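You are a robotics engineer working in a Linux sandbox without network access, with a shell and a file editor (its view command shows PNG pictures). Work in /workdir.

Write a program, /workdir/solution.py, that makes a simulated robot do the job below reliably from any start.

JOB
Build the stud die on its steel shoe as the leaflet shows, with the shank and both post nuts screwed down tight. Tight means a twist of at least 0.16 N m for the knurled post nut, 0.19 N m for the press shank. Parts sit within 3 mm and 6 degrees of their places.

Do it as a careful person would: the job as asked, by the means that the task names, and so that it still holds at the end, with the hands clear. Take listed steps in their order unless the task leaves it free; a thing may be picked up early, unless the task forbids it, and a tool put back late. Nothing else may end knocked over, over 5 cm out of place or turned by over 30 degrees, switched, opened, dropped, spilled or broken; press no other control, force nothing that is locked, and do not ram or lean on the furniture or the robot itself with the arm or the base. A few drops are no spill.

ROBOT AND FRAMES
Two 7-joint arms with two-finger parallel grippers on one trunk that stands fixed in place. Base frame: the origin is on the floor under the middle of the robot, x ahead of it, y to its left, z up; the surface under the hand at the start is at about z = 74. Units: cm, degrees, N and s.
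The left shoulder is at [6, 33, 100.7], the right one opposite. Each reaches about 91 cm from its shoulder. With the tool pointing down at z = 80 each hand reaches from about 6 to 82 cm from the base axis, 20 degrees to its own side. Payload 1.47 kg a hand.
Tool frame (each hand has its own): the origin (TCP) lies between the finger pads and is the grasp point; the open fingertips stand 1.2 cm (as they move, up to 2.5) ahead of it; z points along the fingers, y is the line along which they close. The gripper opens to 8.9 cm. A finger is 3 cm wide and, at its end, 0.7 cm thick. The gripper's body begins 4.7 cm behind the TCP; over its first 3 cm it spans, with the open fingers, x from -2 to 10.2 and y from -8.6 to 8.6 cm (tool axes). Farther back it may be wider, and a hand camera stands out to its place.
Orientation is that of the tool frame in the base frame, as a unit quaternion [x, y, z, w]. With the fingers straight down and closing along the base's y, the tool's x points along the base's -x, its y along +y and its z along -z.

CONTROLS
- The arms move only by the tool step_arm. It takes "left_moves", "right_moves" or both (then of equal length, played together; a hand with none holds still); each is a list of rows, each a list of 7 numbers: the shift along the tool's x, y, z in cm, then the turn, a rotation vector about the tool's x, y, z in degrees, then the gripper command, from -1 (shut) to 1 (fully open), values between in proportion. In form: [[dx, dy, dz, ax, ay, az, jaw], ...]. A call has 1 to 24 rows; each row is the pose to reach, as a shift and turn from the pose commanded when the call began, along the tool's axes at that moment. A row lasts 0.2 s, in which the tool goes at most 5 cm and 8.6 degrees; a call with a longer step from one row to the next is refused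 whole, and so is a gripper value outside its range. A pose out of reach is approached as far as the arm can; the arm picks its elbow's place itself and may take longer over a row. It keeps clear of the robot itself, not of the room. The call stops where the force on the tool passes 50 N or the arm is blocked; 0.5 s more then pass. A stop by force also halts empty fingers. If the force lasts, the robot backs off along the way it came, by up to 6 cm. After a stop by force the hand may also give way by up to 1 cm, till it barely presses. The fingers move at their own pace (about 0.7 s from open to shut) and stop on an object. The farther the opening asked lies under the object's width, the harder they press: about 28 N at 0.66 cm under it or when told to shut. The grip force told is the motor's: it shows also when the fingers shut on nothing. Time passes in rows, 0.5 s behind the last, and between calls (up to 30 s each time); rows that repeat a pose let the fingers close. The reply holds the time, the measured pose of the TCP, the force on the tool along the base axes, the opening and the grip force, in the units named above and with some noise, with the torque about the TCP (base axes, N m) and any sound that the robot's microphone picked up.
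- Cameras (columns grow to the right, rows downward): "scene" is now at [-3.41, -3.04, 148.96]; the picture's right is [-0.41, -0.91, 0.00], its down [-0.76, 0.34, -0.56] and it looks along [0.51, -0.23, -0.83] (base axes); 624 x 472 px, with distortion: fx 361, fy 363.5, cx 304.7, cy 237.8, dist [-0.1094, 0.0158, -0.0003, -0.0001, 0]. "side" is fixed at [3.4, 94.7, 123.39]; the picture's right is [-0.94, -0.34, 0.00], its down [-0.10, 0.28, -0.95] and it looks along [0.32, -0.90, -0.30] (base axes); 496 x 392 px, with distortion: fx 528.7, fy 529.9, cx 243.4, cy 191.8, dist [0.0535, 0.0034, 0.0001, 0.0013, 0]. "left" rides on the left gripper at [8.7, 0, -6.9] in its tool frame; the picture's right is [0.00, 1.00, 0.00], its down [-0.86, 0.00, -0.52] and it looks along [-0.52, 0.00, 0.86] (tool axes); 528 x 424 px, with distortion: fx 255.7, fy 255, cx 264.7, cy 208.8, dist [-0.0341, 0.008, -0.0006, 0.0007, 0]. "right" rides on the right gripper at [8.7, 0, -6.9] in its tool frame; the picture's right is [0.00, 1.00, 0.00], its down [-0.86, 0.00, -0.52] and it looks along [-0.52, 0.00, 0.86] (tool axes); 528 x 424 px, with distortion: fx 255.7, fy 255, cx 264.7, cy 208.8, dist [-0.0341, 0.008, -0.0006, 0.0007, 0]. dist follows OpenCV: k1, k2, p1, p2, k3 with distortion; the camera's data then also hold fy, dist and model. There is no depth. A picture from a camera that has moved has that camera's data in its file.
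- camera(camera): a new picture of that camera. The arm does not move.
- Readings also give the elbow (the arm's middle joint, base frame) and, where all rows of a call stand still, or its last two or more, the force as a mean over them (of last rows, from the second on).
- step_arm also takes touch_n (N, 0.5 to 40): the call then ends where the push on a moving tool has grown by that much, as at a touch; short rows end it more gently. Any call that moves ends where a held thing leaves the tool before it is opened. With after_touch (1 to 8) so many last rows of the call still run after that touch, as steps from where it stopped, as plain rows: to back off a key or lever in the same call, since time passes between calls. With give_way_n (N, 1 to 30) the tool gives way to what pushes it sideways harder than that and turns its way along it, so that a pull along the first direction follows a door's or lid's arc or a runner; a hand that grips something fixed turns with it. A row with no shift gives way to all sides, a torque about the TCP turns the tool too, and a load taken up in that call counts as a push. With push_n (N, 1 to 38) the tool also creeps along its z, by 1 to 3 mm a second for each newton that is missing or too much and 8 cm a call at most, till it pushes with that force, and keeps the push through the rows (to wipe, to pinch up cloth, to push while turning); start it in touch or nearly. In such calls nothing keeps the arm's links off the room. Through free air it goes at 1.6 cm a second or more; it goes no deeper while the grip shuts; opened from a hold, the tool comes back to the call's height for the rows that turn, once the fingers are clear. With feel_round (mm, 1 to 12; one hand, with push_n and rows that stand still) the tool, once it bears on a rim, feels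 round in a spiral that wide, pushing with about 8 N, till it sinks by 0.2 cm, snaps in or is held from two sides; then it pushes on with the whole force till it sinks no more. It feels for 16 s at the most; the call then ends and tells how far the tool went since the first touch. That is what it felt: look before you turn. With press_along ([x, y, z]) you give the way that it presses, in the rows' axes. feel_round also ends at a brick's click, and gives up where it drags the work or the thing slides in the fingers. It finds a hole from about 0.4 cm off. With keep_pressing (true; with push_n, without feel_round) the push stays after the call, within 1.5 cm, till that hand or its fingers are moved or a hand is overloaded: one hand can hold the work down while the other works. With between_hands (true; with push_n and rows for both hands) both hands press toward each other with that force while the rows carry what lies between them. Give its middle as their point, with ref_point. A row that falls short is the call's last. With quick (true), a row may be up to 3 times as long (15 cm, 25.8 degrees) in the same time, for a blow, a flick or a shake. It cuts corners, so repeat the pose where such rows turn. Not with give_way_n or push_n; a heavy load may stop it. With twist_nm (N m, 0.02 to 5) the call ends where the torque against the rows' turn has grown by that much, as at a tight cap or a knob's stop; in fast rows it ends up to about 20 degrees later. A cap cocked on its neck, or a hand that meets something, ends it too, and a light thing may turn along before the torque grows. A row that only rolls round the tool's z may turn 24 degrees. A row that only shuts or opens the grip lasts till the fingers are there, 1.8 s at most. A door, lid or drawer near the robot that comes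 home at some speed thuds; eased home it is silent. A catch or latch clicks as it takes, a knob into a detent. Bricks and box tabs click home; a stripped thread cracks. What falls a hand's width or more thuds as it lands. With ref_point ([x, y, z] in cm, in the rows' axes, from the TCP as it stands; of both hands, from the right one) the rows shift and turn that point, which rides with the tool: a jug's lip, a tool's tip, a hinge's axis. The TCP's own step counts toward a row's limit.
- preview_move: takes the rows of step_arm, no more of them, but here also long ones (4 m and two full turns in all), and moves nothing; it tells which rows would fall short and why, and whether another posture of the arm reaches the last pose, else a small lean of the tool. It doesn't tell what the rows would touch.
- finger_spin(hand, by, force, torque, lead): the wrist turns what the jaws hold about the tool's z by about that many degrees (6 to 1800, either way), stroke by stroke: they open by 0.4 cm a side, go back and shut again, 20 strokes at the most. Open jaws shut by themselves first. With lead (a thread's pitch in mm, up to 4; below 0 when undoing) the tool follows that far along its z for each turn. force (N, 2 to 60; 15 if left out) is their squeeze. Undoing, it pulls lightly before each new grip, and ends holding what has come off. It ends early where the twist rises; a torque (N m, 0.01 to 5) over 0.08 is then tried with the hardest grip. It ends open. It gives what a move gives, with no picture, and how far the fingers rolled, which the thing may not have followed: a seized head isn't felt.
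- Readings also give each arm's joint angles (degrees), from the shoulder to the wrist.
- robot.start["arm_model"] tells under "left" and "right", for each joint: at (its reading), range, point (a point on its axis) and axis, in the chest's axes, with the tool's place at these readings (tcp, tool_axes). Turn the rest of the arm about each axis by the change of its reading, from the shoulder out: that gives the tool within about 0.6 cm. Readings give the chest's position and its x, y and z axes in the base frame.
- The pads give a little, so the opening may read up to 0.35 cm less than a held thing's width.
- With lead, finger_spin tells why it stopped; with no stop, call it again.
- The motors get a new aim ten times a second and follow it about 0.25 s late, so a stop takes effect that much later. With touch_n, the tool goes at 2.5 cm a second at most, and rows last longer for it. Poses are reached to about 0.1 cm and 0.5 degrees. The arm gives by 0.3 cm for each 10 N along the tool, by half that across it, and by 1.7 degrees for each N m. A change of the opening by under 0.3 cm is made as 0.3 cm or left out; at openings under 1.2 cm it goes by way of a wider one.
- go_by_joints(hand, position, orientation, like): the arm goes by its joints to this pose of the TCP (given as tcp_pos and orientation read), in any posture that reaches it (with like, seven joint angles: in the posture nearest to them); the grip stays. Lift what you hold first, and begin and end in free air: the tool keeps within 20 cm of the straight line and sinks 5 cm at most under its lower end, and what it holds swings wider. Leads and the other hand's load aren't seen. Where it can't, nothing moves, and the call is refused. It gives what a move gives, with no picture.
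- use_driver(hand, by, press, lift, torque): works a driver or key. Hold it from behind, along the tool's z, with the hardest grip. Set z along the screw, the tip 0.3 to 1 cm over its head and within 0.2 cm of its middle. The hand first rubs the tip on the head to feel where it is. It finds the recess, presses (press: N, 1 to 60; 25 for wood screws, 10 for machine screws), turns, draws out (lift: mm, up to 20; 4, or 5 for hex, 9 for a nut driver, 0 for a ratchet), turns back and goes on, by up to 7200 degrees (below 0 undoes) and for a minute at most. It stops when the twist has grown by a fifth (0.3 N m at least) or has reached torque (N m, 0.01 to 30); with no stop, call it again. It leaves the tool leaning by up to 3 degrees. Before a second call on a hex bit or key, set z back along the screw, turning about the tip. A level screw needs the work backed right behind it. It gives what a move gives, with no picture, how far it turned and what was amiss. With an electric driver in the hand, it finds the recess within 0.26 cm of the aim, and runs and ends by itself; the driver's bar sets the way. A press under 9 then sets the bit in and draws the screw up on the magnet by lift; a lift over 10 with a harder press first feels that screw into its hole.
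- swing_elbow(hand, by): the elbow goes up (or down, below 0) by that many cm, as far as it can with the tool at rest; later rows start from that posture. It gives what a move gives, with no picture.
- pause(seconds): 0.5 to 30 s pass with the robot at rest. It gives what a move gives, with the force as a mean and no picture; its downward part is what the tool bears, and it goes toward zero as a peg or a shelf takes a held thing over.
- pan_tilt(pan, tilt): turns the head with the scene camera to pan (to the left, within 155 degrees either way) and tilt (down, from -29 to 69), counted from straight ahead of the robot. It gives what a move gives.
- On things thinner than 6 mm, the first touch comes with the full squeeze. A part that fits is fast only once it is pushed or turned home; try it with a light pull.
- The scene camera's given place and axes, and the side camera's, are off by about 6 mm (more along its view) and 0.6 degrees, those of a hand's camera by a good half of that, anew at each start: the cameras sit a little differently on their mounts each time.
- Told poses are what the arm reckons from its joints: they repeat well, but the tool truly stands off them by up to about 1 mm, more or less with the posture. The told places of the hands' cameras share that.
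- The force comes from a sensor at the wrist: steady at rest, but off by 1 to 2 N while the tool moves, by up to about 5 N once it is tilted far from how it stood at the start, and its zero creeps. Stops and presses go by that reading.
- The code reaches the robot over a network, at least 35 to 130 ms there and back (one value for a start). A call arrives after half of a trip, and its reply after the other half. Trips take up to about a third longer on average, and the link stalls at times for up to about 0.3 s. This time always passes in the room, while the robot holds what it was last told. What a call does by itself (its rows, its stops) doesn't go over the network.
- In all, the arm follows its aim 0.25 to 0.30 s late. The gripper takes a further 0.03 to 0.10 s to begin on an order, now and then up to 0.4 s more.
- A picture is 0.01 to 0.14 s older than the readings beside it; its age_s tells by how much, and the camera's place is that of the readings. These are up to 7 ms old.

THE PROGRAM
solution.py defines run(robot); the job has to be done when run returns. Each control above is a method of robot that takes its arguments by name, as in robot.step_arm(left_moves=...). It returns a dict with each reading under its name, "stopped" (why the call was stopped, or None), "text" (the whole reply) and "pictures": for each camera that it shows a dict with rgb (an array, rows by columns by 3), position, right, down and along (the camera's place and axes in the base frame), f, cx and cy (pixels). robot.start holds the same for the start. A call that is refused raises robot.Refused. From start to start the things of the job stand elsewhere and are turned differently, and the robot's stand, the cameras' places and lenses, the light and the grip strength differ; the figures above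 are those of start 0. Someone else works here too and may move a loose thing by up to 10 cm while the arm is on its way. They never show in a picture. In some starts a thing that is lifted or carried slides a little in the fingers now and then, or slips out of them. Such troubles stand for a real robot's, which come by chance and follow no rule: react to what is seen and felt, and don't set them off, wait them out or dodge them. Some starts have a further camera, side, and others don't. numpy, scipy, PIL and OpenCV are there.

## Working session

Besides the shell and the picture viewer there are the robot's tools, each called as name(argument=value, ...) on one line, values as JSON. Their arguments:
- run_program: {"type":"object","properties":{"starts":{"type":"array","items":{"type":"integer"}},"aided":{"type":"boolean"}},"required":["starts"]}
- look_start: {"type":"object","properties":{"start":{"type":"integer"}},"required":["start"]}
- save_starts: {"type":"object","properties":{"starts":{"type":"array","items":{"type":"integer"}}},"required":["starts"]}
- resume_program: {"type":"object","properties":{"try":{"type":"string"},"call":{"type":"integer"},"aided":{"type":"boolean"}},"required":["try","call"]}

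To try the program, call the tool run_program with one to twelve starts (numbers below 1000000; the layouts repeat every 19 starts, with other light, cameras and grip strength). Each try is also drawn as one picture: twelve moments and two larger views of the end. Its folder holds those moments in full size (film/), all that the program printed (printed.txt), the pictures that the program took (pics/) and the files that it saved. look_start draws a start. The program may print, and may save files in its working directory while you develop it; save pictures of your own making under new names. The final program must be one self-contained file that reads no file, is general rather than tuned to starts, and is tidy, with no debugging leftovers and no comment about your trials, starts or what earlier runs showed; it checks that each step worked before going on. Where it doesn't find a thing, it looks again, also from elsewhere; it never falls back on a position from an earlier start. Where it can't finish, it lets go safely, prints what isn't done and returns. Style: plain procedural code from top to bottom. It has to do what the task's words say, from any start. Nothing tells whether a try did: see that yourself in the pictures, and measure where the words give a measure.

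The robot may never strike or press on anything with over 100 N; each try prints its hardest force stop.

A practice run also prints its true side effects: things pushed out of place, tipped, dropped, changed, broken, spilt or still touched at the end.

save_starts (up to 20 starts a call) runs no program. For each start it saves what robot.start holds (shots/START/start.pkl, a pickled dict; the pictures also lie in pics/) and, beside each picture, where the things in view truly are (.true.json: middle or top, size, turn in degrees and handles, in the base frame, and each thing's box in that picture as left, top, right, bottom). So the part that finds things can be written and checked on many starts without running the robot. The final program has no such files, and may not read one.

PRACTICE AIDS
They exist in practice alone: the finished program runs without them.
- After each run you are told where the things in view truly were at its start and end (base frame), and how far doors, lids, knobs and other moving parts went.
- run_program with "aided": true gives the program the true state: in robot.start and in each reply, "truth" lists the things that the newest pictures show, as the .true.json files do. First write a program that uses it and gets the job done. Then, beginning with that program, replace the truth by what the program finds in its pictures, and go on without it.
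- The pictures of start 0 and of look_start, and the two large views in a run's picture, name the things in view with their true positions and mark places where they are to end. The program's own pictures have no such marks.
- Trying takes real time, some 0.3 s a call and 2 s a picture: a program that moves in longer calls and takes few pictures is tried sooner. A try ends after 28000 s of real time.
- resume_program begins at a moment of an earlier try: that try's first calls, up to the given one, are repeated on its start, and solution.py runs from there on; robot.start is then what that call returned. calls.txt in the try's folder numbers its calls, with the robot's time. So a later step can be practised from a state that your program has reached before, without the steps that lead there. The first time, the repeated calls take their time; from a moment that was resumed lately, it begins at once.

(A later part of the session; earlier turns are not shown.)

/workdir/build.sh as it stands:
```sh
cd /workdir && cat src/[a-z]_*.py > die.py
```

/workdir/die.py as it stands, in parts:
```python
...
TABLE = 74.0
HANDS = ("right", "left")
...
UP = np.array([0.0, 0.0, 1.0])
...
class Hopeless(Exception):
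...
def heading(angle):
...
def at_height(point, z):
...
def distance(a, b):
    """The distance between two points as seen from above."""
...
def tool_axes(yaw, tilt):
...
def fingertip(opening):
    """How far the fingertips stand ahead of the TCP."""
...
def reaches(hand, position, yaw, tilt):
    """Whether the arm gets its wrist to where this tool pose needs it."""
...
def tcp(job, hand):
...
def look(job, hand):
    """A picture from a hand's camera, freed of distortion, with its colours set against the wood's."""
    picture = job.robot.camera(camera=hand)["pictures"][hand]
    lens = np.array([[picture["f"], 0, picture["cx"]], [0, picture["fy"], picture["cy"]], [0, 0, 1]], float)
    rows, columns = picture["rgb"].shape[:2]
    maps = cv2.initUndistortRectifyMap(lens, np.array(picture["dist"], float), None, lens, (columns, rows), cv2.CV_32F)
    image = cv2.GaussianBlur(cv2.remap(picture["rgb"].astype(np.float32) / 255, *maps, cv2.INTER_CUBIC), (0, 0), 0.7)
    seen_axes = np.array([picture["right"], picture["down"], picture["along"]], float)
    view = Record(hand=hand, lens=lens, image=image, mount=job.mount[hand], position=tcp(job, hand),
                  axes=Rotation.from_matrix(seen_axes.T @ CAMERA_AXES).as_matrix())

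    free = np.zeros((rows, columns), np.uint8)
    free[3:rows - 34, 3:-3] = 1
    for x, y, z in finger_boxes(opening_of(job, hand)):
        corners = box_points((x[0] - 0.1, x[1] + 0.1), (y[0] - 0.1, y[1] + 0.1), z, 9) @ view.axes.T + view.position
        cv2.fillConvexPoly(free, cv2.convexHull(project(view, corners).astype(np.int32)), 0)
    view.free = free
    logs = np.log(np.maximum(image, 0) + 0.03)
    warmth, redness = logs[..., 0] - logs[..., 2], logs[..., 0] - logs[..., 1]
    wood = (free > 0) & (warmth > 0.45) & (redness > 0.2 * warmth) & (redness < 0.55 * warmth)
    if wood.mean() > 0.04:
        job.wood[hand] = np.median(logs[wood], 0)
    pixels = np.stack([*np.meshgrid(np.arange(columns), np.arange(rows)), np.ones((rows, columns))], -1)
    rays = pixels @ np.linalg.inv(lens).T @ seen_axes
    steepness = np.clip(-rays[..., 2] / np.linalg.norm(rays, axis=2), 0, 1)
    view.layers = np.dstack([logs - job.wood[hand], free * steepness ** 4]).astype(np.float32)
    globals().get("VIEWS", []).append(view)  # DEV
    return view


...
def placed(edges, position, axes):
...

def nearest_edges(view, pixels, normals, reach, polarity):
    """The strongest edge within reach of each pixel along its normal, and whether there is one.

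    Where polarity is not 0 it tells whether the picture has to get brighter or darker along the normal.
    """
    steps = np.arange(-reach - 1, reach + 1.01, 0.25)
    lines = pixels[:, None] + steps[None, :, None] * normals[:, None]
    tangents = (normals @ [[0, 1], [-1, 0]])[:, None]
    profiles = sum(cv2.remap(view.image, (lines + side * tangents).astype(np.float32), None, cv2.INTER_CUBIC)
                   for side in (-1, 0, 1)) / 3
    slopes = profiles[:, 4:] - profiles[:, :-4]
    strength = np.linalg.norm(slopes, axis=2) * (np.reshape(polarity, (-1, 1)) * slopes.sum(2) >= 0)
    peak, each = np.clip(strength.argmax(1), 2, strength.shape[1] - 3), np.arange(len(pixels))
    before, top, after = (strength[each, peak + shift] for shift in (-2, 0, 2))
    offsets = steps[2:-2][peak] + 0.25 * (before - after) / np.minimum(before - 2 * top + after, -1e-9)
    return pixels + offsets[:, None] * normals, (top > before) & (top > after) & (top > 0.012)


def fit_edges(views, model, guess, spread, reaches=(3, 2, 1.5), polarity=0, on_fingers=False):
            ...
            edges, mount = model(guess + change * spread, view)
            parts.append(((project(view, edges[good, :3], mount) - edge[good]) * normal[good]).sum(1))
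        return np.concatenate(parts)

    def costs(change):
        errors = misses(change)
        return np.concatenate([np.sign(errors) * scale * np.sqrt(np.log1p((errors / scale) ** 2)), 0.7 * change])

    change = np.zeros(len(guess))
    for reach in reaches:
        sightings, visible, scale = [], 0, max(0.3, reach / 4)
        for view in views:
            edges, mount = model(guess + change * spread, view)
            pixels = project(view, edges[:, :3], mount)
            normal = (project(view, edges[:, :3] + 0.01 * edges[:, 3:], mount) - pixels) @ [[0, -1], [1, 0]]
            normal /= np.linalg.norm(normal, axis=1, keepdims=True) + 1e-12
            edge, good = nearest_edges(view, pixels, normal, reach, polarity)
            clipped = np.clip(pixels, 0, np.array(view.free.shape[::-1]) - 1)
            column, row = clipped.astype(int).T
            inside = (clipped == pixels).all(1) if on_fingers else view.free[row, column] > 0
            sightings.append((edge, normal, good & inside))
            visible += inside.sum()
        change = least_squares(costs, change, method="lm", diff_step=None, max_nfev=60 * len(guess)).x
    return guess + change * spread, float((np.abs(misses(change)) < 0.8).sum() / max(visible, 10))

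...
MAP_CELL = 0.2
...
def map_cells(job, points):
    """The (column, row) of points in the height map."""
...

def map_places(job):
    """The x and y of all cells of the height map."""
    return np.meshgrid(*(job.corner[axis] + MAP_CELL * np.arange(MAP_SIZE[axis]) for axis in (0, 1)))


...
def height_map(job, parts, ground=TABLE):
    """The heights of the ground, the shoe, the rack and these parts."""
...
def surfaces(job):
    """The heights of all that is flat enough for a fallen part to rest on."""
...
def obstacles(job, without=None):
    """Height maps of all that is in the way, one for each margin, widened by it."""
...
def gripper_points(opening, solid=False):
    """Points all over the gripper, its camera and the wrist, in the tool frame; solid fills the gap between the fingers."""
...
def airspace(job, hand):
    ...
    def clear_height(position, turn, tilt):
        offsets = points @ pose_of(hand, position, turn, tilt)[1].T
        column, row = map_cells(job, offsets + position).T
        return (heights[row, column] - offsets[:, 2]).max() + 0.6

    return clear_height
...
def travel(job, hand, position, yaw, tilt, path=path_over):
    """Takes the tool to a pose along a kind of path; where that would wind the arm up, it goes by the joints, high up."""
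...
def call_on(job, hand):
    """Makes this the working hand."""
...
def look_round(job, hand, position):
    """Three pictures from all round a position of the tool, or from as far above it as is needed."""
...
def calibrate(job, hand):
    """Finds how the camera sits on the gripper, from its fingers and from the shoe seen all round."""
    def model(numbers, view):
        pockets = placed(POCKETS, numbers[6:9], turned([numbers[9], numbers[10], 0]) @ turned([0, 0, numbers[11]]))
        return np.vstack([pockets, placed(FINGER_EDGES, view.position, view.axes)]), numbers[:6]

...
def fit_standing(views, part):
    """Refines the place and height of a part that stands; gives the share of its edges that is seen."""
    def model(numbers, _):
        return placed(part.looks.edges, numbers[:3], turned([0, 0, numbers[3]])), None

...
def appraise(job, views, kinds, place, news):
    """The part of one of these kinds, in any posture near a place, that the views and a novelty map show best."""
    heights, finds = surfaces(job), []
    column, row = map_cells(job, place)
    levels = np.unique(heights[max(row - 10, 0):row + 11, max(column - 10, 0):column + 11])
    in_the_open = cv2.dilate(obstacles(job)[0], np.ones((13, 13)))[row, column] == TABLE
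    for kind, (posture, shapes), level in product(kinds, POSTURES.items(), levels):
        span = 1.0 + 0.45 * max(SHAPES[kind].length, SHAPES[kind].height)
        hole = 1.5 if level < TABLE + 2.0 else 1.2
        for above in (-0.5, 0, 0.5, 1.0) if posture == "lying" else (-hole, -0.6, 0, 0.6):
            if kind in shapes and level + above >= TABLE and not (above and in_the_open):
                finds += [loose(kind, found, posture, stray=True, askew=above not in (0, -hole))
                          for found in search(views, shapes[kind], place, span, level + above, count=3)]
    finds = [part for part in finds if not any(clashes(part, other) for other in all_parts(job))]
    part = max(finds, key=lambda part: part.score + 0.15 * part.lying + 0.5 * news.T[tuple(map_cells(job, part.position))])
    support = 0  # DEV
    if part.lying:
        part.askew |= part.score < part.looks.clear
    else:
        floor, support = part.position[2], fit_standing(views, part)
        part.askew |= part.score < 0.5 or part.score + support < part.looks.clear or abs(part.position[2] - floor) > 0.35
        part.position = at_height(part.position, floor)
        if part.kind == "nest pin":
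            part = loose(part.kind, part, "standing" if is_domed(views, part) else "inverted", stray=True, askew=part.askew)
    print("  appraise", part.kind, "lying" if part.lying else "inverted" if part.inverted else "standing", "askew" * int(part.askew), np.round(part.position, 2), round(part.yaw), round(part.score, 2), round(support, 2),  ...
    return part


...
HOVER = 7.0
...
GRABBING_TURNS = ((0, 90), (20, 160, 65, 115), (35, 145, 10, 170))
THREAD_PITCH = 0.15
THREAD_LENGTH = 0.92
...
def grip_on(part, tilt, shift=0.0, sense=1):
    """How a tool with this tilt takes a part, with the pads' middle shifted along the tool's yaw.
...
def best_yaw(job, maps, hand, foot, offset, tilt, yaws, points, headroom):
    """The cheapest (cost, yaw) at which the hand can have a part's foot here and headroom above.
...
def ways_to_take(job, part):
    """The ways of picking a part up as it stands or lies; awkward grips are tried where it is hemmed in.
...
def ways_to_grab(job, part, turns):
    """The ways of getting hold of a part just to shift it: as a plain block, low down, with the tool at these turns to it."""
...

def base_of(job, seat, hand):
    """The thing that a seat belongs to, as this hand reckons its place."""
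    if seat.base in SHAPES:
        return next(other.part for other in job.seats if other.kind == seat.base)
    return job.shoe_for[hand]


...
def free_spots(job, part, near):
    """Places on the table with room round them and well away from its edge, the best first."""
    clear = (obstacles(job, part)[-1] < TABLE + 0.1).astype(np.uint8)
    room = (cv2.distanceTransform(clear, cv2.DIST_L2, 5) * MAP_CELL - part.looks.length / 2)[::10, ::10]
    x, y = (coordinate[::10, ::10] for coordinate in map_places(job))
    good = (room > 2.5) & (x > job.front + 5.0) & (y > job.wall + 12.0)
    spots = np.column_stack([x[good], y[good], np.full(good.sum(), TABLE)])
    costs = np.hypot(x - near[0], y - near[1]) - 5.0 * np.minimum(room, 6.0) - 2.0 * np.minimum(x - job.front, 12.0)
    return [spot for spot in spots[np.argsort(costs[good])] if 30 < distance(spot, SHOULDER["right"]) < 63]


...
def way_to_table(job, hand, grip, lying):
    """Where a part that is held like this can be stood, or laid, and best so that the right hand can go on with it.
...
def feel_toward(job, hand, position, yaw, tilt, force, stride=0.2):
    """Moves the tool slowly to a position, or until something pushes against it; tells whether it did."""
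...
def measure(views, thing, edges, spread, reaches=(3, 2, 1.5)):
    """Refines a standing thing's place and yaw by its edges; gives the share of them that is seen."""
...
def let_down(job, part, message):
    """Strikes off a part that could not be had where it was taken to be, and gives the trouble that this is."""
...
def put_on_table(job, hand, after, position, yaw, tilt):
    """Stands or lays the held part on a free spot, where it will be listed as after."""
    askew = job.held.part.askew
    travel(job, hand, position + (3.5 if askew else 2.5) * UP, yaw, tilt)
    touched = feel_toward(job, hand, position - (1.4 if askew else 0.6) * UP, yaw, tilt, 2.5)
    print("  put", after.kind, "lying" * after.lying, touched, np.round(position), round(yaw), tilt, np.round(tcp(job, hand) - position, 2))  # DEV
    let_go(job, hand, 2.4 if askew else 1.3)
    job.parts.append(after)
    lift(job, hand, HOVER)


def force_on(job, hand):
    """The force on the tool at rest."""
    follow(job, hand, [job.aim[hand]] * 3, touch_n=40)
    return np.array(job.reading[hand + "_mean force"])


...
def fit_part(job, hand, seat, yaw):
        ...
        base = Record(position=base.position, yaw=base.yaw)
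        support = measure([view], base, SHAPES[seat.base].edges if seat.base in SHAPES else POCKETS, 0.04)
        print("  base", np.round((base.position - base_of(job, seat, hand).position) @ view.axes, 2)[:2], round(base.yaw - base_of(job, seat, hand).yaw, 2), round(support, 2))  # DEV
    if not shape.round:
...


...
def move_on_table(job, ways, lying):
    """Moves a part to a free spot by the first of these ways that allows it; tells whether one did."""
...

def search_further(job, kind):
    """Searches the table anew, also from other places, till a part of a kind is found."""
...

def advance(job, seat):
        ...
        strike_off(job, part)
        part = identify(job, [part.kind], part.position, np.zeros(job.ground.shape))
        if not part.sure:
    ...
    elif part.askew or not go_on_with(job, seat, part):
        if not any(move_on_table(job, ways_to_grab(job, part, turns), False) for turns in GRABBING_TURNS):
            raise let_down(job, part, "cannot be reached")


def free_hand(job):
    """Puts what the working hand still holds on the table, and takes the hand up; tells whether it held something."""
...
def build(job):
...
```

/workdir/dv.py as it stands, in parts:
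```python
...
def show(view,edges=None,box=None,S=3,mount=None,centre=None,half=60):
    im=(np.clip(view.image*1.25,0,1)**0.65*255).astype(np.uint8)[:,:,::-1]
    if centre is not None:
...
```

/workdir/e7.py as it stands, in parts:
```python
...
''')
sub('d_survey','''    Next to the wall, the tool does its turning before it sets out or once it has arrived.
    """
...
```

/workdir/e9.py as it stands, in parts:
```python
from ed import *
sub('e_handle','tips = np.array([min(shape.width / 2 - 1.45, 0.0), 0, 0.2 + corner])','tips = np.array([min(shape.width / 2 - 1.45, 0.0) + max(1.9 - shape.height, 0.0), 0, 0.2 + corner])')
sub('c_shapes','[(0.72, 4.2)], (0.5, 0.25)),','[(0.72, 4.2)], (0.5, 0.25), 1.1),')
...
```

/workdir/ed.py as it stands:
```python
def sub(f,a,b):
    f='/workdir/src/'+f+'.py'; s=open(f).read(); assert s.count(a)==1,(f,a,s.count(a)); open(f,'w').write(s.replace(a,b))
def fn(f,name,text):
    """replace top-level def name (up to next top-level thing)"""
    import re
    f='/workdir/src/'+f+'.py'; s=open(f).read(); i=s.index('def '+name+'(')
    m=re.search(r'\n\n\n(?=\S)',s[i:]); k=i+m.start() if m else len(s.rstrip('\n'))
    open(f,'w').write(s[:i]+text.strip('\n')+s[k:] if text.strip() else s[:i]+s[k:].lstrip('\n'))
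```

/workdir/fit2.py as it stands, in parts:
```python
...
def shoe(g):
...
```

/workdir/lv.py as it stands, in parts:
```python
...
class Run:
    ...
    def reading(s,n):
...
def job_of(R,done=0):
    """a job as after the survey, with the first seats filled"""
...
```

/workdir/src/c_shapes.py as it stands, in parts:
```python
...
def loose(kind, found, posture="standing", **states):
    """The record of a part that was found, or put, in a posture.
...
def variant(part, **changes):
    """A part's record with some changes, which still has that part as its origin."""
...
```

```bash
cd /workdir; cat > t42.py <<'E'
import glob,re,numpy as np
rows=[]
for d in sorted(glob.glob('runs/02[46]_*')):
    L=open(d+'/out.txt').read().split('\n'); leads=[]; seen=set()
    for i,l in enumerate(L):
        if l.startswith('  leads'): leads=eval(l[l.index('] [')+2:]) if '] [' in l else []
        if l.startswith('IDENT') and L[i-1].startswith('  appraise'):
            a=L[i-1]; p=l.split('|'); place=np.array(eval(p[3])); T=eval(p[-1])
            pos=np.array(a[a.index('[')+1:a.index(']')].split(),float); rest=a[a.index(']')+1:].split(); score=float(rest[1])
            s=max([st for q,st in leads if np.hypot(*(np.array(q)-pos[:2]))<2.5],default=-1)
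            err=min([np.hypot(*(np.array(k[:2])-pos[:2])) for k in T],default=-1)
            name=a[11:a.index('[')].split()
            key=(tuple(name),tuple(np.round(pos/1.5)))
            if key in seen: continue
            seen.add(key)
            rows.append((d[-3:],' '.join(name),score,s,round(err,1),'askew' in name, pos))
print('SURE with low score or wrong')
for r in rows:
    if not r[5] and (r[2]<0.62 or r[4]>0.8): print(r[0],r[1],r[2],'nov',r[3],'err',r[4],np.round(r[6]))
print('ASKEW with novelty')
for r in rows:
    if r[5] and r[3]>0.25: print(r[0],r[1],r[2],'nov',r[3],'err',r[4],np.round(r[6]))
print(len(rows),sum(not r[5] for r in rows))
E
python3 t42.py
```

```text
SURE with low score or wrong
102 nest pin standing 0.56 nov -1 err -1 [ 65. -15.  74.]
102 nest pin lying 0.43 nov 0.46 err -1 [54. -7. 76.]
105 shank lying 0.57 nov 0.88 err -1 [ 49. -53.  74.]
106 shank lying 0.53 nov 0.86 err -1 [ 37. -26.  74.]
108 nest pin lying 0.55 nov 0.45 err 0.1 [52.  8. 76.]
108 nest pin lying 0.58 nov 0.4 err 0.1 [51.  7. 76.]
108 nest pin lying 0.54 nov 0.57 err 0.1 [52. 10. 76.]
108 shank lying 0.48 nov 0.88 err -1 [ 64. -45.  74.]
109 nest pin lying 0.48 nov 0.62 err 0.1 [ 43. -31.  76.]
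109 nest pin standing 0.61 nov -1 err 3.5 [ 40. -29.  76.]
110 nest pin lying 0.61 nov 0.49 err 0.1 [52. 12. 76.]
110 shank lying 0.5 nov 0.85 err -1 [ 49. -36.  74.]
111 anvil lying 0.58 nov 0.79 err 0.1 [43. -0. 74.]
111 shank lying 0.42 nov 0.77 err -1 [ 31. -25.  74.]
112 bronze pilot lying 0.45 nov 0.74 err 0.5 [44. 12. 74.]
113 nest pin lying 0.42 nov 0.51 err 0.1 [ 52. -25.  76.]
113 shank lying 0.51 nov 0.88 err -1 [ 56. -47.  74.]
114 shank lying 0.61 nov 0.82 err -1 [ 54. -47.  74.]
114 shank lying 0.56 nov -1 err -1 [42. -8. 74.]
115 nest pin lying 0.54 nov 0.3 err 0.2 [52. 17. 76.]
115 shank lying 0.51 nov 0.84 err -1 [ 62. -37.  74.]
115 shank lying 0.52 nov 0.86 err -1 [ 63. -26.  74.]
116 shank lying 0.54 nov 0.87 err -1 [ 43. -63.  74.]
116 shank lying 0.54 nov 0.91 err -1 [ 49. -49.  74.]
117 shank lying 0.55 nov 0.9 err -1 [ 48. -41.  74.]
118 shank lying 0.53 nov 0.85 err -1 [ 52. -36.  74.]
119 nest pin standing 0.61 nov -1 err 0.1 [ 58. -36.  74.]
120 nest pin inverted 0.61 nov 0.16 err 5.6 [57.  2. 76.]
120 nest pin lying 0.45 nov 0.65 err 0.2 [ 59. -19.  76.]
121 nest pin lying 0.5 nov 0.0 err 3.6 [56. 13. 74.]
ASKEW with novelty
102 post nut standing askew 0.34 nov 0.7 err -1 [60. -5. 74.]
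102 post nut standing askew 0.18 nov 0.72 err -1 [62. -7. 74.]
102 post nut standing askew 0.34 nov 0.72 err -1 [63. -9. 74.]
103 bronze pilot inverted askew 0.61 nov 0.44 err -1 [ 38. -30.  74.]
103 bronze pilot lying askew 0.24 nov 0.3 err -1 [ 31. -31.  76.]
108 bronze pilot standing askew 0.74 nov 0.28 err 0.6 [ 51. -24.  76.]
108 die spring lying askew 0.43 nov 0.8 err 0.1 [ 51. -25.  78.]
109 anvil standing askew 0.71 nov 0.34 err 0.5 [ 41. -20.  76.]
109 nest pin standing askew 0.59 nov 0.59 err 2.1 [ 43. -28.  75.]
109 nest pin inverted askew 0.56 nov 0.62 err 0.6 [ 43. -31.  77.]
111 shank lying askew 0.37 nov 0.77 err -1 [ 31. -25.  74.]
111 post nut lying askew 0.32 nov 0.38 err -1 [ 53. -19.  77.]
111 post nut standing askew 0.27 nov 0.34 err -1 [ 57. -70.  74.]
111 post nut standing askew 0.31 nov 0.34 err -1 [ 35. -70.  74.]
111 post nut lying askew 0.13 nov 0.32 err -1 [ 63. -69.  74.]
111 post nut standing askew 0.3 nov 0.31 err -1 [ 39. -70.  74.]
111 post nut standing askew 0.25 nov 0.39 err -1 [ 60. -70.  74.]
111 post nut standing askew 0.29 nov 0.3 err -1 [ 71. -70.  74.]
111 post nut lying askew 0.13 nov 0.33 err -1 [ 54. -69.  74.]
111 post nut standing askew 0.31 nov 0.32 err -1 [ 71. -70.  74.]
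111 post nut standing askew 0.27 nov 0.34 err -1 [ 56. -70.  74.]
113 bronze pilot inverted askew 0.53 nov 0.28 err 0.4 [ 50. -20.  75.]
113 bronze pilot inverted askew 0.54 nov 0.28 err 0.2 [ 50. -20.  75.]
113 nest pin lying askew 0.4 nov 0.53 err 0.1 [ 52. -25.  76.]
114 shank inverted askew 0.61 nov 0.71 err -1 [ 44. -23.  74.]
114 shank lying askew 0.29 nov 0.3 err -1 [ 63. -23.  74.]
115 nest pin lying askew 0.55 nov 0.3 err 1.2 [51. 17. 75.]
116 anvil standing askew 0.47 nov 0.28 err 1.0 [ 56. -24.  76.]
116 bronze pilot standing askew 0.8 nov 0.3 err 0.7 [ 55. -29.  76.]
117 anvil standing askew 0.46 nov 0.43 err 1.1 [ 54. -24.  75.]
119 nest pin lying askew 0.52 nov 0.41 err 0.1 [ 51. -12.  76.]
119 post nut standing askew 0.61 nov 0.3 err -1 [ 51. -14.  76.]
120 nest pin standing askew 0.76 nov 0.31 err 0.3 [ 59. -21.  76.]
121 nest pin standing askew 0.49 nov 0.41 err 1.4 [52. 13. 75.]
121 nest pin lying askew 0.24 nov 0.37 err 0.4 [52. 12. 75.]
231 117
```

```bash
cd /workdir; cp -r src tmp/src026
python3 - <<'E'
from ed import *
sub('b_see','view = Record(hand=hand, lens=lens, image=image, mount=job.mount[hand], position=tcp(job, hand),','view = Record(hand=hand, lens=lens, mount=job.mount[hand], position=tcp(job, hand),')
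sub('b_see','    view.layers = np.dstack([logs - job.wood[hand], free * steepness ** 4]).astype(np.float32)\n','    view.wood, view.layers = job.wood[hand], np.dstack([logs - job.wood[hand], free * steepness ** 4]).astype(np.float32)\n')
sub('b_see','def nearest_edges(view, pixels, normals, reach, polarity):','def nearest_edges(image, pixels, normals, reach, polarity):')
sub('b_see','cv2.remap(view.image, (lines','cv2.remap(image, (lines')
sub('b_see','''    change = np.zeros(len(guess))
    for reach in reaches:
        sightings, visible, scale = [], 0, max(0.3, reach / 4)
        for view in views:
''','''    change, images = np.zeros(len(guess)), [np.exp(view.layers[..., :3] + view.wood, dtype=np.float32) for view in views]
    for reach in reaches:
        sightings, visible, scale = [], 0, max(0.3, reach / 4)
        for view, image in zip(views, images):
''')
sub('b_see','nearest_edges(view, pixels, normal, reach, polarity)','nearest_edges(image, pixels, normal, reach, polarity)')
sub('d_survey','''    part = max(finds, key=lambda part: part.score + 0.15 * part.lying + 0.5 * news.T[tuple(map_cells(job, part.position))])
''','''    part = max(finds, key=lambda part: part.score + 0.15 * part.lying + 0.8 * read_map(job, news, part.position))
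''')
sub('d_survey','''        part.askew |= part.score < part.looks.clear
''','''        part.askew |= part.score < part.looks.clear or part.kind != "shank" and read_map(job, news, part.position) < 0.12
''')
sub('d_survey','''def map_places(job):''','''def read_map(job, values, points):
    column, row = map_cells(job, points).T
    return values[row, column]


def map_places(job):''')
sub('d_survey','''        column, row = map_cells(job, offsets + position).T
        return (heights[row, column] - offsets[:, 2]).max() + 0.6
''','''        return (read_map(job, heights, offsets + position) - offsets[:, 2]).max() + 0.6
''')
sub('d_survey','''    column, row = map_cells(job, place)
    views = look_round(job, hand, at_height(place, surfaces(job)[row, column] + 12.0))
''','''    views = look_round(job, hand, at_height(place, read_map(job, surfaces(job), place) + 12.0))
''')
sub('e_handle','part.position, np.zeros(job.ground.shape))','part.position, np.ones(job.ground.shape))')
sub('e_handle','''def base_of(job, seat, hand):''','''def room_above(heights, z):
    """For each cell of a height map, how far it is to anything higher than z."""
    return cv2.distanceTransform((heights < z).astype(np.uint8), cv2.DIST_L2, 5) * MAP_CELL


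def ways_to_nudge(job, part):
    """The ways of pushing a hemmed-in part toward more room with the shut fingertips, or of drawing it there by its top."""
    maps, points, ways, floor = obstacles(job, part), gripper_points(0.0), [], part.position[2]
    room = np.minimum(room_above(maps[-1], floor + 0.6), 3.0)
    for angle, by_top in product(np.arange(0, 360, 20.0), (False, True)):
        ahead = part.position + np.outer((1, 2, 3, 4), heading(angle))
        gain = read_map(job, room, ahead)
        if gain.min() < 0.3 or ahead[-1, 0] < job.front + 6.0:
            continue
        line = at_height(part.position, floor + (part.looks.height if by_top else 0.3)) + np.outer(
            np.linspace(0 if by_top else -2.0 - part.looks.length / 2, 3.0, 6), heading(angle))
        rolling = part.lying * abs(heading(angle - part.yaw)[1])
        for hand, (tilt, x), yaw in product(HANDS, NUDGING_TIPS, np.arange(0, 360, 20.0)):
            tip, cost = np.array([x, 0, fingertip(0.0)]), 0.0
            for spot in line:
                cost = max(cost, best_yaw(job, maps, hand, spot, tip, tilt, [yaw], points, HOVER)[0]) if cost < np.inf else cost
            if cost < np.inf:
                ways.append(Record(cost=cost + rolling + 1.5 * by_top + 0.6 * (hand == "left") - 2.0 * gain.mean(), hand=hand,
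                                   line=line - tool_axes(yaw, tilt) @ tip, yaw=yaw, tilt=tilt, by_top=by_top))
    return sorted(ways, key=lambda way: way.cost)


def base_of(job, seat, hand):''')
sub('e_handle','''    clear = (obstacles(job, part)[-1] < TABLE + 0.1).astype(np.uint8)
    room = (cv2.distanceTransform(clear, cv2.DIST_L2, 5) * MAP_CELL - part.looks.length / 2)[::10, ::10]
''','''    room = (room_above(obstacles(job, part)[-1], TABLE + 0.1) - part.looks.length / 2)[::10, ::10]
''')
sub('e_handle','THREAD_PITCH = 0.15','NUDGING_TIPS = ((0, 0.0), (0, 1.3), (0, -1.3), (20, -1.5), (40, -1.5), (-15, 1.5))\nTHREAD_PITCH = 0.15')
sub('e_handle','''def force_on(job, hand):''','''def nudge(job, way):
    """Lowers the shut fingertips behind a part, or lightly onto its top, and moves them along a line."""
    hand, start, end = way.hand, way.line[0], way.line[-1]
    call_on(job, hand)
    job.opening[hand] = 0.0
    job.tried.append((start, way.yaw))
    travel(job, hand, start + 5.0 * UP, way.yaw, way.tilt)
    touched = feel_toward(job, hand, start - 0.7 * way.by_top * UP, way.yaw, way.tilt, 3.0, 0.3)
    z = tcp(job, hand)[2] - 0.12 * touched
    print("  nudge", hand, way.by_top, np.round(start, 1), np.round(end, 1), way.yaw, way.tilt, touched, round(z - start[2], 2))  # DEV
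    for spot in (start, end):
        feel_toward(job, hand, at_height(spot, z), way.yaw, way.tilt, 12.0, 0.4)
        print("  nudged", tcp(job, hand), job.reading[hand + "_ft_force"], job.reading["stopped"])  # DEV


def force_on(job, hand):''')
sub('e_handle','''            raise let_down(job, part, "cannot be reached")
''','''            for way in ways_to_nudge(job, part)[:1]:
                nudge(job, way)
            raise let_down(job, part, "could not be gripped where it was")
''')
E
sed -i 's/im=(np.clip(view.image\*1.25/im=(np.clip((np.exp(view.layers[...,:3]+view.wood)-0.03)*1.25/' dv.py; sh build.sh; cat t36.py; grep -n "\.image" *.py src/*.py | grep -v "^t[0-9]" | head
```

```text
import lv,die,cv2,time
from dv import *
R=lv.Run('024_start105'); job=lv.job_of(R,5); job.working='right'
def test(job,p):
    job.parts.append(p); t=time.time()
    W=ways_to_take(job,p); print('take',len(W),[(round(w.cost,1),w.grip.tilt,w.grip.shift,w.gap) for w in W[:3]],round(time.time()-t,1))
    for turns in GRABBING_TURNS:
        t=time.time(); W=ways_to_grab(job,p,turns); print(turns,len(W),[(round(w.cost,1),w.grip.part.turn,w.grip.tilt,round(w.grip.shift,1),w.gap) for w in W[:3]],round(time.time()-t,1))
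    job.parts.pop()
L=lambda k,p,y,post='lying':loose(k,Record(position=np.array(p,float),yaw=float(y),score=.7),post,stray=True)
test(job,L('nest pin',(42.02,-20.86,74),160))
R=lv.Run('024_start109'); job=lv.job_of(R,6); job.working='right'
test(job,L('nest pin',(43.4,-30.7,76.5),150)); test(job,L('nest pin',(42.7,-31.2,76.5),128))
R=lv.Run('024_start104'); job=lv.job_of(R,6); job.working='right'
for k in ('nest pin','post nut'):
    p=L(k,(60,-29,74),0,'inverted'); job.parts.append(p)
    T=ways_with(job,[grip_on(p,LAYING_DOWN_TILT)]); t=time.time(); r=way_to_table(job,T[0].hand,T[0].grip,True); print(r[0].position,r[1:],time.time()-t); job.parts.pop()
    p=r[0]; job.parts.append(p); T=ways_with(job,[grip_on(p,50)]); print([w.cost for w in T])
    if not T or T[0].cost>5:
        T=ways_to_take(job,p); r=way_to_table(job,T[0].hand,T[0].grip,True); job.parts.pop(); p=r[0]; job.parts.append(p); T=ways_with(job,[grip_on(p,50)]); print([w.cost for w in T])
    r=way_to_table(job,T[0].hand,T[0].grip,False); print(r[0].position,r[1:]); job.parts.pop()
hs.py:8:            v=types.SimpleNamespace(**vars(view)); v.image=(np.clip(v.image,0,1)*255+.5).astype(np.uint8); v.layers=None; v.free=v.free.copy(); v.mount=v.mount.copy()
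hs.py:19:            v.image=v.image.astype(np.float32)/255; yield s,n,v,g
sc.py:29:            v.image=v.image.astype(np.float16); v.layers=v.layers.astype(np.float16)
sc.py:33:    for v in first+second+[t['view'] for t in truth if t['view']]: v.image=v.image.astype(np.float32); v.layers=v.layers.astype(np.float32)
```

```bash
cd /workdir; cat > t43.py <<'E'
import lv,die,cv2,time
from dv import *
def test(run,done,k,p,y,post='lying',rel=False):
    R=lv.Run(run); job=lv.job_of(R,done); job.working='right'
    p=np.array(p,float)
    if rel: p[:2]+=R.shoe.position[:2]
    job.parts.pop([q.kind for q in job.parts].index(k))
    p=loose(k,Record(position=p,yaw=float(y),score=.7),post,stray=True); job.parts.append(p); t=time.time()
    W=ways_to_nudge(job,p); print(run,k,p.position,R.shoe.position,len(W),round(time.time()-t,1))
    for w in W[:3]: print('   ',round(w.cost,1),w.hand,w.by_top,w.yaw,w.tilt,w.line[0],w.line[-1]-w.line[0])
test('026_start113',4,'nest pin',(52.32,-24.7,76.5),60)
test('026_start114',3,'nest pin',(62.75,-22.41,74),90)
test('026_start119',18,'post nut',(50.8,-14.02,76.5),0,'standing')
test('026_start111',18,'post nut',(53.44,-19.08,77),10)
test('026_start110',4,'nest pin',(2.4,21.5,75),90,rel=True)
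E
python3 t43.py
```

```text
026_start113 nest pin [ 52.32 -24.7   76.5 ] [ 50.02 -19.95  74.  ] 71 1.9
    -0.9 right True 180.0 0 [ 53.62  -24.7    80.156] [2.298 1.928 0.   ]
    -0.8 right True 180.0 0 [ 53.62  -24.7    80.156] [2.819 1.026 0.   ]
    -0.6 right True 180.0 0 [ 53.62  -24.7    80.156] [3. 0. 0.]
026_start114 nest pin [ 62.75 -22.41  74.  ] [ 49.9  -29.91  74.  ] 0 0.5
026_start119 post nut [ 50.8  -14.02  76.5 ] [ 54.98 -15.    74.  ] 0 2.1
026_start111 post nut [ 53.44 -19.08  77.  ] [ 49.99 -10.03  74.  ] 9 1.6
    -0.9 right True 180.0 0 [ 54.74  -19.08   82.206] [3. 0. 0.]
    -0.9 right True 180.0 0 [ 54.74  -19.08   82.206] [2.819 1.026 0.   ]
    -0.6 right True 180.0 0 [ 54.74  -19.08   82.206] [ 2.819 -1.026  0.   ]
026_start110 nest pin [52.42  6.51 75.  ] [ 50.02 -14.99  74.  ] 1319 7.9
    -3.2 right True 240.0 -15 [52.013  5.806 78.96 ] [-0.521 -2.954  0.   ]
    -3.2 right True 240.0 0 [51.77   5.384 78.656] [-0.521 -2.954  0.   ]
    -3.2 right True 240.0 -15 [52.013  5.806 78.96 ] [ 0.521 -2.954  0.   ]
```

```bash
cd /workdir; cat > t44.py <<'E'
import lv,die,cv2,time
from dv import *
R=lv.Run('026_start114'); job=lv.job_of(R,3)
print(job.leaflet.position,job.leaflet.yaw,[(p.kind,p.position) for p in job.parts if distance(p.position,(62,-22))<8])
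H=height_map(job,job.parts,job.ground)
for y in np.arange(-16,-29,-1.0): print(y,' '.join('%2.0f'%(read_map(job,H,np.array([x,y]))-74) for x in np.arange(57,69,0.4)))
E
python3 t44.py
```

```text
[ 64.7  -23.71  74.  ] -91.0 [('die spring', array([ 59.7 , -28.41,  74.  ])), ('stop collar', array([ 60.7 , -22.81,  74.  ]))]
-16.0  0  0  0  0  0  0  0  0  0  0  0  0  0  0  0  0  0  0  0  0  1  2  2  3  4  5  5  6  7  7
-17.0  0  0  0  0  0  0  0  0  0  0  0  0  0  0  0  0  0  0  0  0  1  2  2  3  4  5  5  6  7  7
-18.0  0  0  0  0  0  0  0  0  0  0  0  0  0  0  0  0  0  0  0  0  1  2  2  3  4  5  5  6  7  7
-19.0  0  0  0  0  0  0  0  0  0  0  0  0  0  0  0  0  0  0  0  0  1  2  2  3  4  5  5  6  7  7
-20.0  0  0  0  0  0  0  0  0  0  0  0  0  0  0  0  0  0  0  0  0  1  2  2  3  4  5  5  6  7  8
-21.0  0  0  0  0  0  0  0  0  0  0  0  0  0  0  0  0  0  0  0  0  1  2  3  3  4  5  5  6  7  8
-22.0  0  0  0  0  0  0  0  2  2  2  2  2  2  0  0  0  0  0  0  0  1  2  3  3  4  5  5  6  7  8
-23.0  0  0  0  0  0  0  2  2  2  2  2  2  2  2  0  0  0  0  0  0  1  2  3  3  4  5  5  6  7  8
-24.0  0  0  0  0  0  0  0  2  2  2  2  2  2  0  0  0  0  0  0  0  1  2  3  3  4  5  5  6  7  8
-25.0  0  0  0  0  0  0  0  0  0  0  0  0  0  0  0  0  0  0  0  0  1  2  3  3  4  5  6  6  7  8
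-26.0  0  0  0  0  0  0  0  0  0  0  0  0  0  0  0  0  0  0  0  0  1  2  3  3  4  5  6  6  7  8
-27.0  0  0  0  0  0  4  4  4  4  4  0  0  0  0  0  0  0  0  0  5  1  2  3  3  4  5  6  6  7  8
-28.0  0  0  0  0  4  4  4  4  4  4  4  0  0  0  0  0  0  0  0  5  1  2  3  3  4  5  6  6  7  8
```

```bash
cd /workdir; python3 - <<'E'
from ed import *
sub('e_handle','if gain.min() < 0.3 or ahead','if gain.min() == 0 or ahead')
sub('e_handle','''        if not any(move_on_table(job, ways_to_grab(job, part, turns), False) for turns in GRABBING_TURNS):
            for way in ways_to_nudge(job, part)[:1]:
                nudge(job, way)
            raise let_down(job, part, "could not be gripped where it was")
''','''        work_free(job, part)
''')
sub('e_handle','''def search_further(job, kind):''','''def work_free(job, part):
    """Gets a part out of an awkward place: by a plain grab, by moving what stands beside it, or with a nudge."""
    if any(move_on_table(job, ways_to_grab(job, part, turns), False) for turns in GRABBING_TURNS):
        return
    for other in [] if part.askew else job.parts:
        beside = other is not part and distance(other.position, part.position) < 3.5 + other.looks.length / 2
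        if beside and other.position[2] == TABLE and move_on_table(job, ways_to_take(job, other), other.lying):
            return
    for way in ways_to_nudge(job, part)[:1]:
        nudge(job, way)
    raise let_down(job, part, "could not be gripped where it was")


def search_further(job, kind):''')
E
sh build.sh; cat > t44.py <<'E'
import lv,die,cv2,time
from dv import *
R=lv.Run('026_start114'); job=lv.job_of(R,3); job.working='right'
job.parts.pop([q.kind for q in job.parts].index('nest pin'))
p=loose('nest pin',Record(position=np.array((62.75,-22.41,74)),yaw=90.,score=.7),'lying',stray=True); job.parts.append(p)
print(len(ways_to_nudge(job,p)))
c=[q for q in job.parts if q.kind=='stop collar' and distance(q.position,p.position)<4][0]
W=ways_to_take(job,c); print([(round(w.cost,1),w.grip.tilt,w.yaw) for w in W[:4]]); print(way_to_table(job,W[0].hand,W[0].grip,False)[1:])
job.parts=[q for q in job.parts if q is not c]
print([(round(w.cost,1),w.grip.tilt,w.yaw) for w in ways_to_take(job,p)[:4]])
for turns in GRABBING_TURNS: print([(round(w.cost,1),w.grip.tilt,w.yaw) for w in ways_to_grab(job,p,turns)[:4]])
E
python3 t44.py
```

```text
0
[(np.float64(2.5), 0, 230.0), (np.float64(3.3), 10, 220.0), (np.float64(4.3), 10, 220.0)]
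(array([42.9  , -8.91 , 77.697]), np.float64(-146.8616685830709), 0.0)
[]
[]
[]
[]
```

```bash
cd /workdir; python3 - <<'E'
from ed import *
fn('e_handle','work_free','''def work_free(job, part):
    """Gets a part out of an awkward place: by a plain grab, by moving what stands beside it, or with a nudge."""
    if any(move_on_table(job, ways_to_grab(job, part, turns), False) for turns in GRABBING_TURNS):
        return
    beside = [other for other in job.parts if other is not part and distance(other.position, part.position) < 8.5
              and other.position[2] == TABLE and not (other.stray or part.askew)]
    for other in sorted(beside, key=lambda other: distance(other.position, part.position)):
        if move_on_table(job, ways_to_take(job, other), other.lying):
            return
    for way in ways_to_nudge(job, part)[:1]:
        nudge(job, way)
    raise let_down(job, part, "could not be gripped where it was")
''')
E
sh build.sh; cat >> t44.py <<'E'
job.parts=[q for q in job.parts if q is p or distance(q.position,p.position)>8.5]
for turns in GRABBING_TURNS: print([(round(w.cost,1),w.grip.tilt,w.yaw) for w in ways_to_grab(job,p,turns)[:4]])
E
python3 t44.py | tail -3; cat build.sh; cat solution.py
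```

```text
[]
[]
[]
cd /workdir && cat src/[a-z]_*.py > die.py
import sys; sys.path.insert(0,'/workdir')
import rec, die, inject
def run(robot):
    rec.play(robot, inject.run)
```

```bash
cd /workdir; cat >> t44.py <<'E'
maps=obstacles(job,p)
for tilt in (15,30,45):
    block=variant(p,shape=Record(length=1.2,width=3.4,height=1.2,depth=1.0,round=False),yaw=180.,turn=90,lying=False,askew=True)
    g=grip_on(block,tilt,0); ax=tool_axes(180,tilt); pos=p.position-ax@g.offset; P=gripper_points(4.1,True); W=P@ax.T+pos
    bad=W[:,2]<=read_map(job,maps[-1],W)+0.08
    print(tilt,pos,reaches('right',pos,180,tilt),bad.sum(),P[bad][:3],W[bad][:3],read_map(job,maps[-1],W[bad][:3]))
    print(best_yaw(job,maps,'right',p.position,g.offset,tilt,[180.],P,HOVER))
E
python3 t44.py | tail -22
```

```text
0
[(np.float64(2.5), 0, 230.0), (np.float64(3.3), 10, 220.0), (np.float64(4.3), 10, 220.0)]
(array([42.9  , -8.91 , 77.697]), np.float64(-146.8616685830709), 0.0)
[]
[]
[]
[]
[]
[]
[]
15 [ 62.11  -22.41   77.001] True 35 [[10.637 -2.2   -6.1  ]
 [10.637 -1.711 -6.1  ]
 [10.637 -1.222 -6.1  ]] [[ 70.807 -20.21   85.647]
 [ 70.807 -20.699  85.647]
 [ 70.807 -21.188  85.647]] [86.211 86.224 86.237]
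(inf, 0.0)
30 [ 61.514 -22.41   77.14 ] True 0 [] [] []
(inf, 0.0)
45 [ 61.002 -22.41   77.079] True 0 [] [] []
(inf, 0.0)
```

```bash
cd /workdir; cat > final.sh <<'E'
cd /workdir && sh build.sh && grep -v '# DEV$' die.py > tmp/final.py && python3 - <<'P'
import ast,re
s=open('tmp/final.py').read(); t=ast.parse(s)
names=[n.name for n in t.body if isinstance(n,(ast.FunctionDef,ast.ClassDef))]+[x.id for n in t.body if isinstance(n,ast.Assign) for x in n.targets if isinstance(x,ast.Name)]
print('unused',[n for n in names if len(re.findall(r'\b'+n+r'\b',s))<2],'lines',s.count('\n'),'longest',max(map(len,s.split('\n'))),'prints',s.count('print('))
for f in ast.walk(t):
    if isinstance(f,ast.FunctionDef):
        st={n.id for n in ast.walk(f) if isinstance(n,ast.Name) and isinstance(n.ctx,ast.Store)}|{a.arg for a in f.args.args}
        ld={n.id for n in ast.walk(f) if isinstance(n,ast.Name) and isinstance(n.ctx,ast.Load)}
        u=st-ld-{'_'}
        if u: print(f.name,'unused',u)
print([i+1 for i,l in enumerate(s.split('\n')) if len(l)>130], re.findall(r'\n{4,}',s))
P
E
sh final.sh; grep -n "# DEV" src/*.py | grep -v "^\S* *print(" | cut -c1-150
```

```text
unused [] lines 1735 longest 140 prints 3
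put_on_table unused {'touched'}
fit_part unused {'support'}
model unused {'view'}
[174, 532, 774, 1021, 1157, 1275, 1549] []
src/b_see.py:30:    globals().get("VIEWS", []).append(view)  # DEV
src/d_survey.py:375:    support = 0  # DEV
src/d_survey.py:393:    views[-1].tag = "identify", kinds, place  # DEV
src/e_handle.py:284:    view.tag = "end", Record(**vars(part))  # DEV
src/e_handle.py:309:    view.tag = "sight", Record(**vars(part)), found  # DEV
src/e_handle.py:325:    else: print("  grab", part.kind, hand, grip.tilt, round(grip.shift, 2), "turn", part.turn, "gap", way.gap, "tips", round(part.
src/e_handle.py:369:    view.tag = "held", grip.part.kind, model(numbers, 0)[0], model(np.zeros(5), 0)[0]  # DEV
src/e_handle.py:484:    view.tag = "check", Record(**vars(part)), found  # DEV
src/e_handle.py:679:    if "HOOK" in globals(): return HOOK(job)  # DEV
src/e_handle.py:691:    globals()["JOB"] = job  # DEV
src/e_handle.py:692:    np.set_printoptions(suppress=True, linewidth=200)  # DEV
```

```bash
cd /workdir; python3 - <<'E'
from ed import *
sub('e_handle','    touched = feel_toward(job, hand, position - (1.4 if askew','    feel_toward(job, hand, position - (1.4 if askew')
sub('e_handle','"lying" * after.lying, touched,','"lying" * after.lying, bool(job.reading["stopped"]),')
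sub('e_handle','        support = measure([view], base, SHAPES[seat.base]','        measure([view], base, SHAPES[seat.base]')
sub('e_handle',', round(base.yaw - base_of(job, seat, hand).yaw, 2), round(support, 2))',', round(base.yaw - base_of(job, seat, hand).yaw, 2))')
sub('e_handle','''    def model(numbers, view):
        return placed(edges, at_height(numbers''','''    def model(numbers, _):
        return placed(edges, at_height(numbers''')
E
sh final.sh; awk 'length>126 {print FILENAME": "FNR": "$0}' tmp/final.py
```

```text
unused [] lines 1735 longest 140 prints 3
[174, 532, 774, 1021, 1157, 1275, 1549] []
tmp/final.py: 174:     poses = [(origin, axes @ turned(share * turn)) for share in np.linspace(0, 1, int(np.linalg.norm(turn) / 8.5) + 2)[1:-1]] + poses
tmp/final.py: 206:             zip(*(np.linspace(first, last, count + 1)[1:] for first, last in ((start[0], goal[0]), yaws, (start[2], goal[2]))))]
tmp/final.py: 220:     return poses_through(hand, [stance(job, hand), (np.array(position, float), wrist_turn(hand, position, yaw), tilt)], stride)
tmp/final.py: 497:     return Record(edges=np.vstack([ring(0, 0, z, radius) for radius, z in rims]), foot=ring(0, 0, foot[1], foot[0], 96)[34:63],
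tmp/final.py: 532: LEAFLET = Record(edges=segment((-21, 0, 0), (21, 0, 0), 100), tint="steel", around=NOTHING, cell=0.2, yaws=np.arange(-130, -50, 1.0),
tmp/final.py: 552:     "punch": dict(lanes=(1,), steps=[(0.47, 1.1), (0.7, 3.9)], slope=8.0), "post nut": dict(lanes=(0.3, 0.6), clear=0.5)}.items()}
tmp/final.py: 774:     above = [(within_reach(hand, at_height(place, z), turn, lean)[0], turn, lean) for (place, turn, lean), z in zip(route, heights)]
tmp/final.py: 1021:     leads += [(part.position, 0.0) for kind in missing(job) for part in islice(laid_out(job, views, kind), 1) if part.score > 0.55]
tmp/final.py: 1157:         ways = ways_with(job, [grip_on(part, tilt, shift, sense) for tilt, shift, sense in product(TILTS + ODD_TILTS, shifts, senses)
tmp/final.py: 1172:         for depth in np.arange(height - 0.2, 0.5 * looks.height if part.lying and across else 0.5, -0.35) if width < 6.0 else ():
tmp/final.py: 1200:                 cost = max(cost, best_yaw(job, maps, hand, spot, tip, tilt, [yaw], points, HOVER)[0]) if cost < np.inf else cost
tmp/final.py: 1275:             cost = max(cost, min(best_yaw(job, maps, "right", foot_of(after), later.offset, later.tilt, later_yaws, points, HOVER)[0], 2.0))
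tmp/final.py: 1549:     views = look_round(job, job.working, at_height(part.position, max(TABLE + 19.0, seat.mouth + max(part.shape.height, 2.0) + 6.0)))
tmp/final.py: 1551:     found = max((search(views, part.shape, part.position, 0.6, z, yaws)[0] for z in np.arange(seat.foot, seat.mouth + 0.3, 0.25)),
tmp/final.py: 1616:     others = [] if part.perched or part.stray else [other for other in job.parts if other.kind == part.kind and other is not part]
tmp/final.py: 1632:     return move_on_table(job, [way for way in turning if way.cost < 5.0], part.inverted) or move_on_table(job, ways, part.lying)
tmp/final.py: 1660:     part = max((part for part in job.parts if part.kind == seat.kind), key=lambda part: (part.perched, part.stray), default=None)
```

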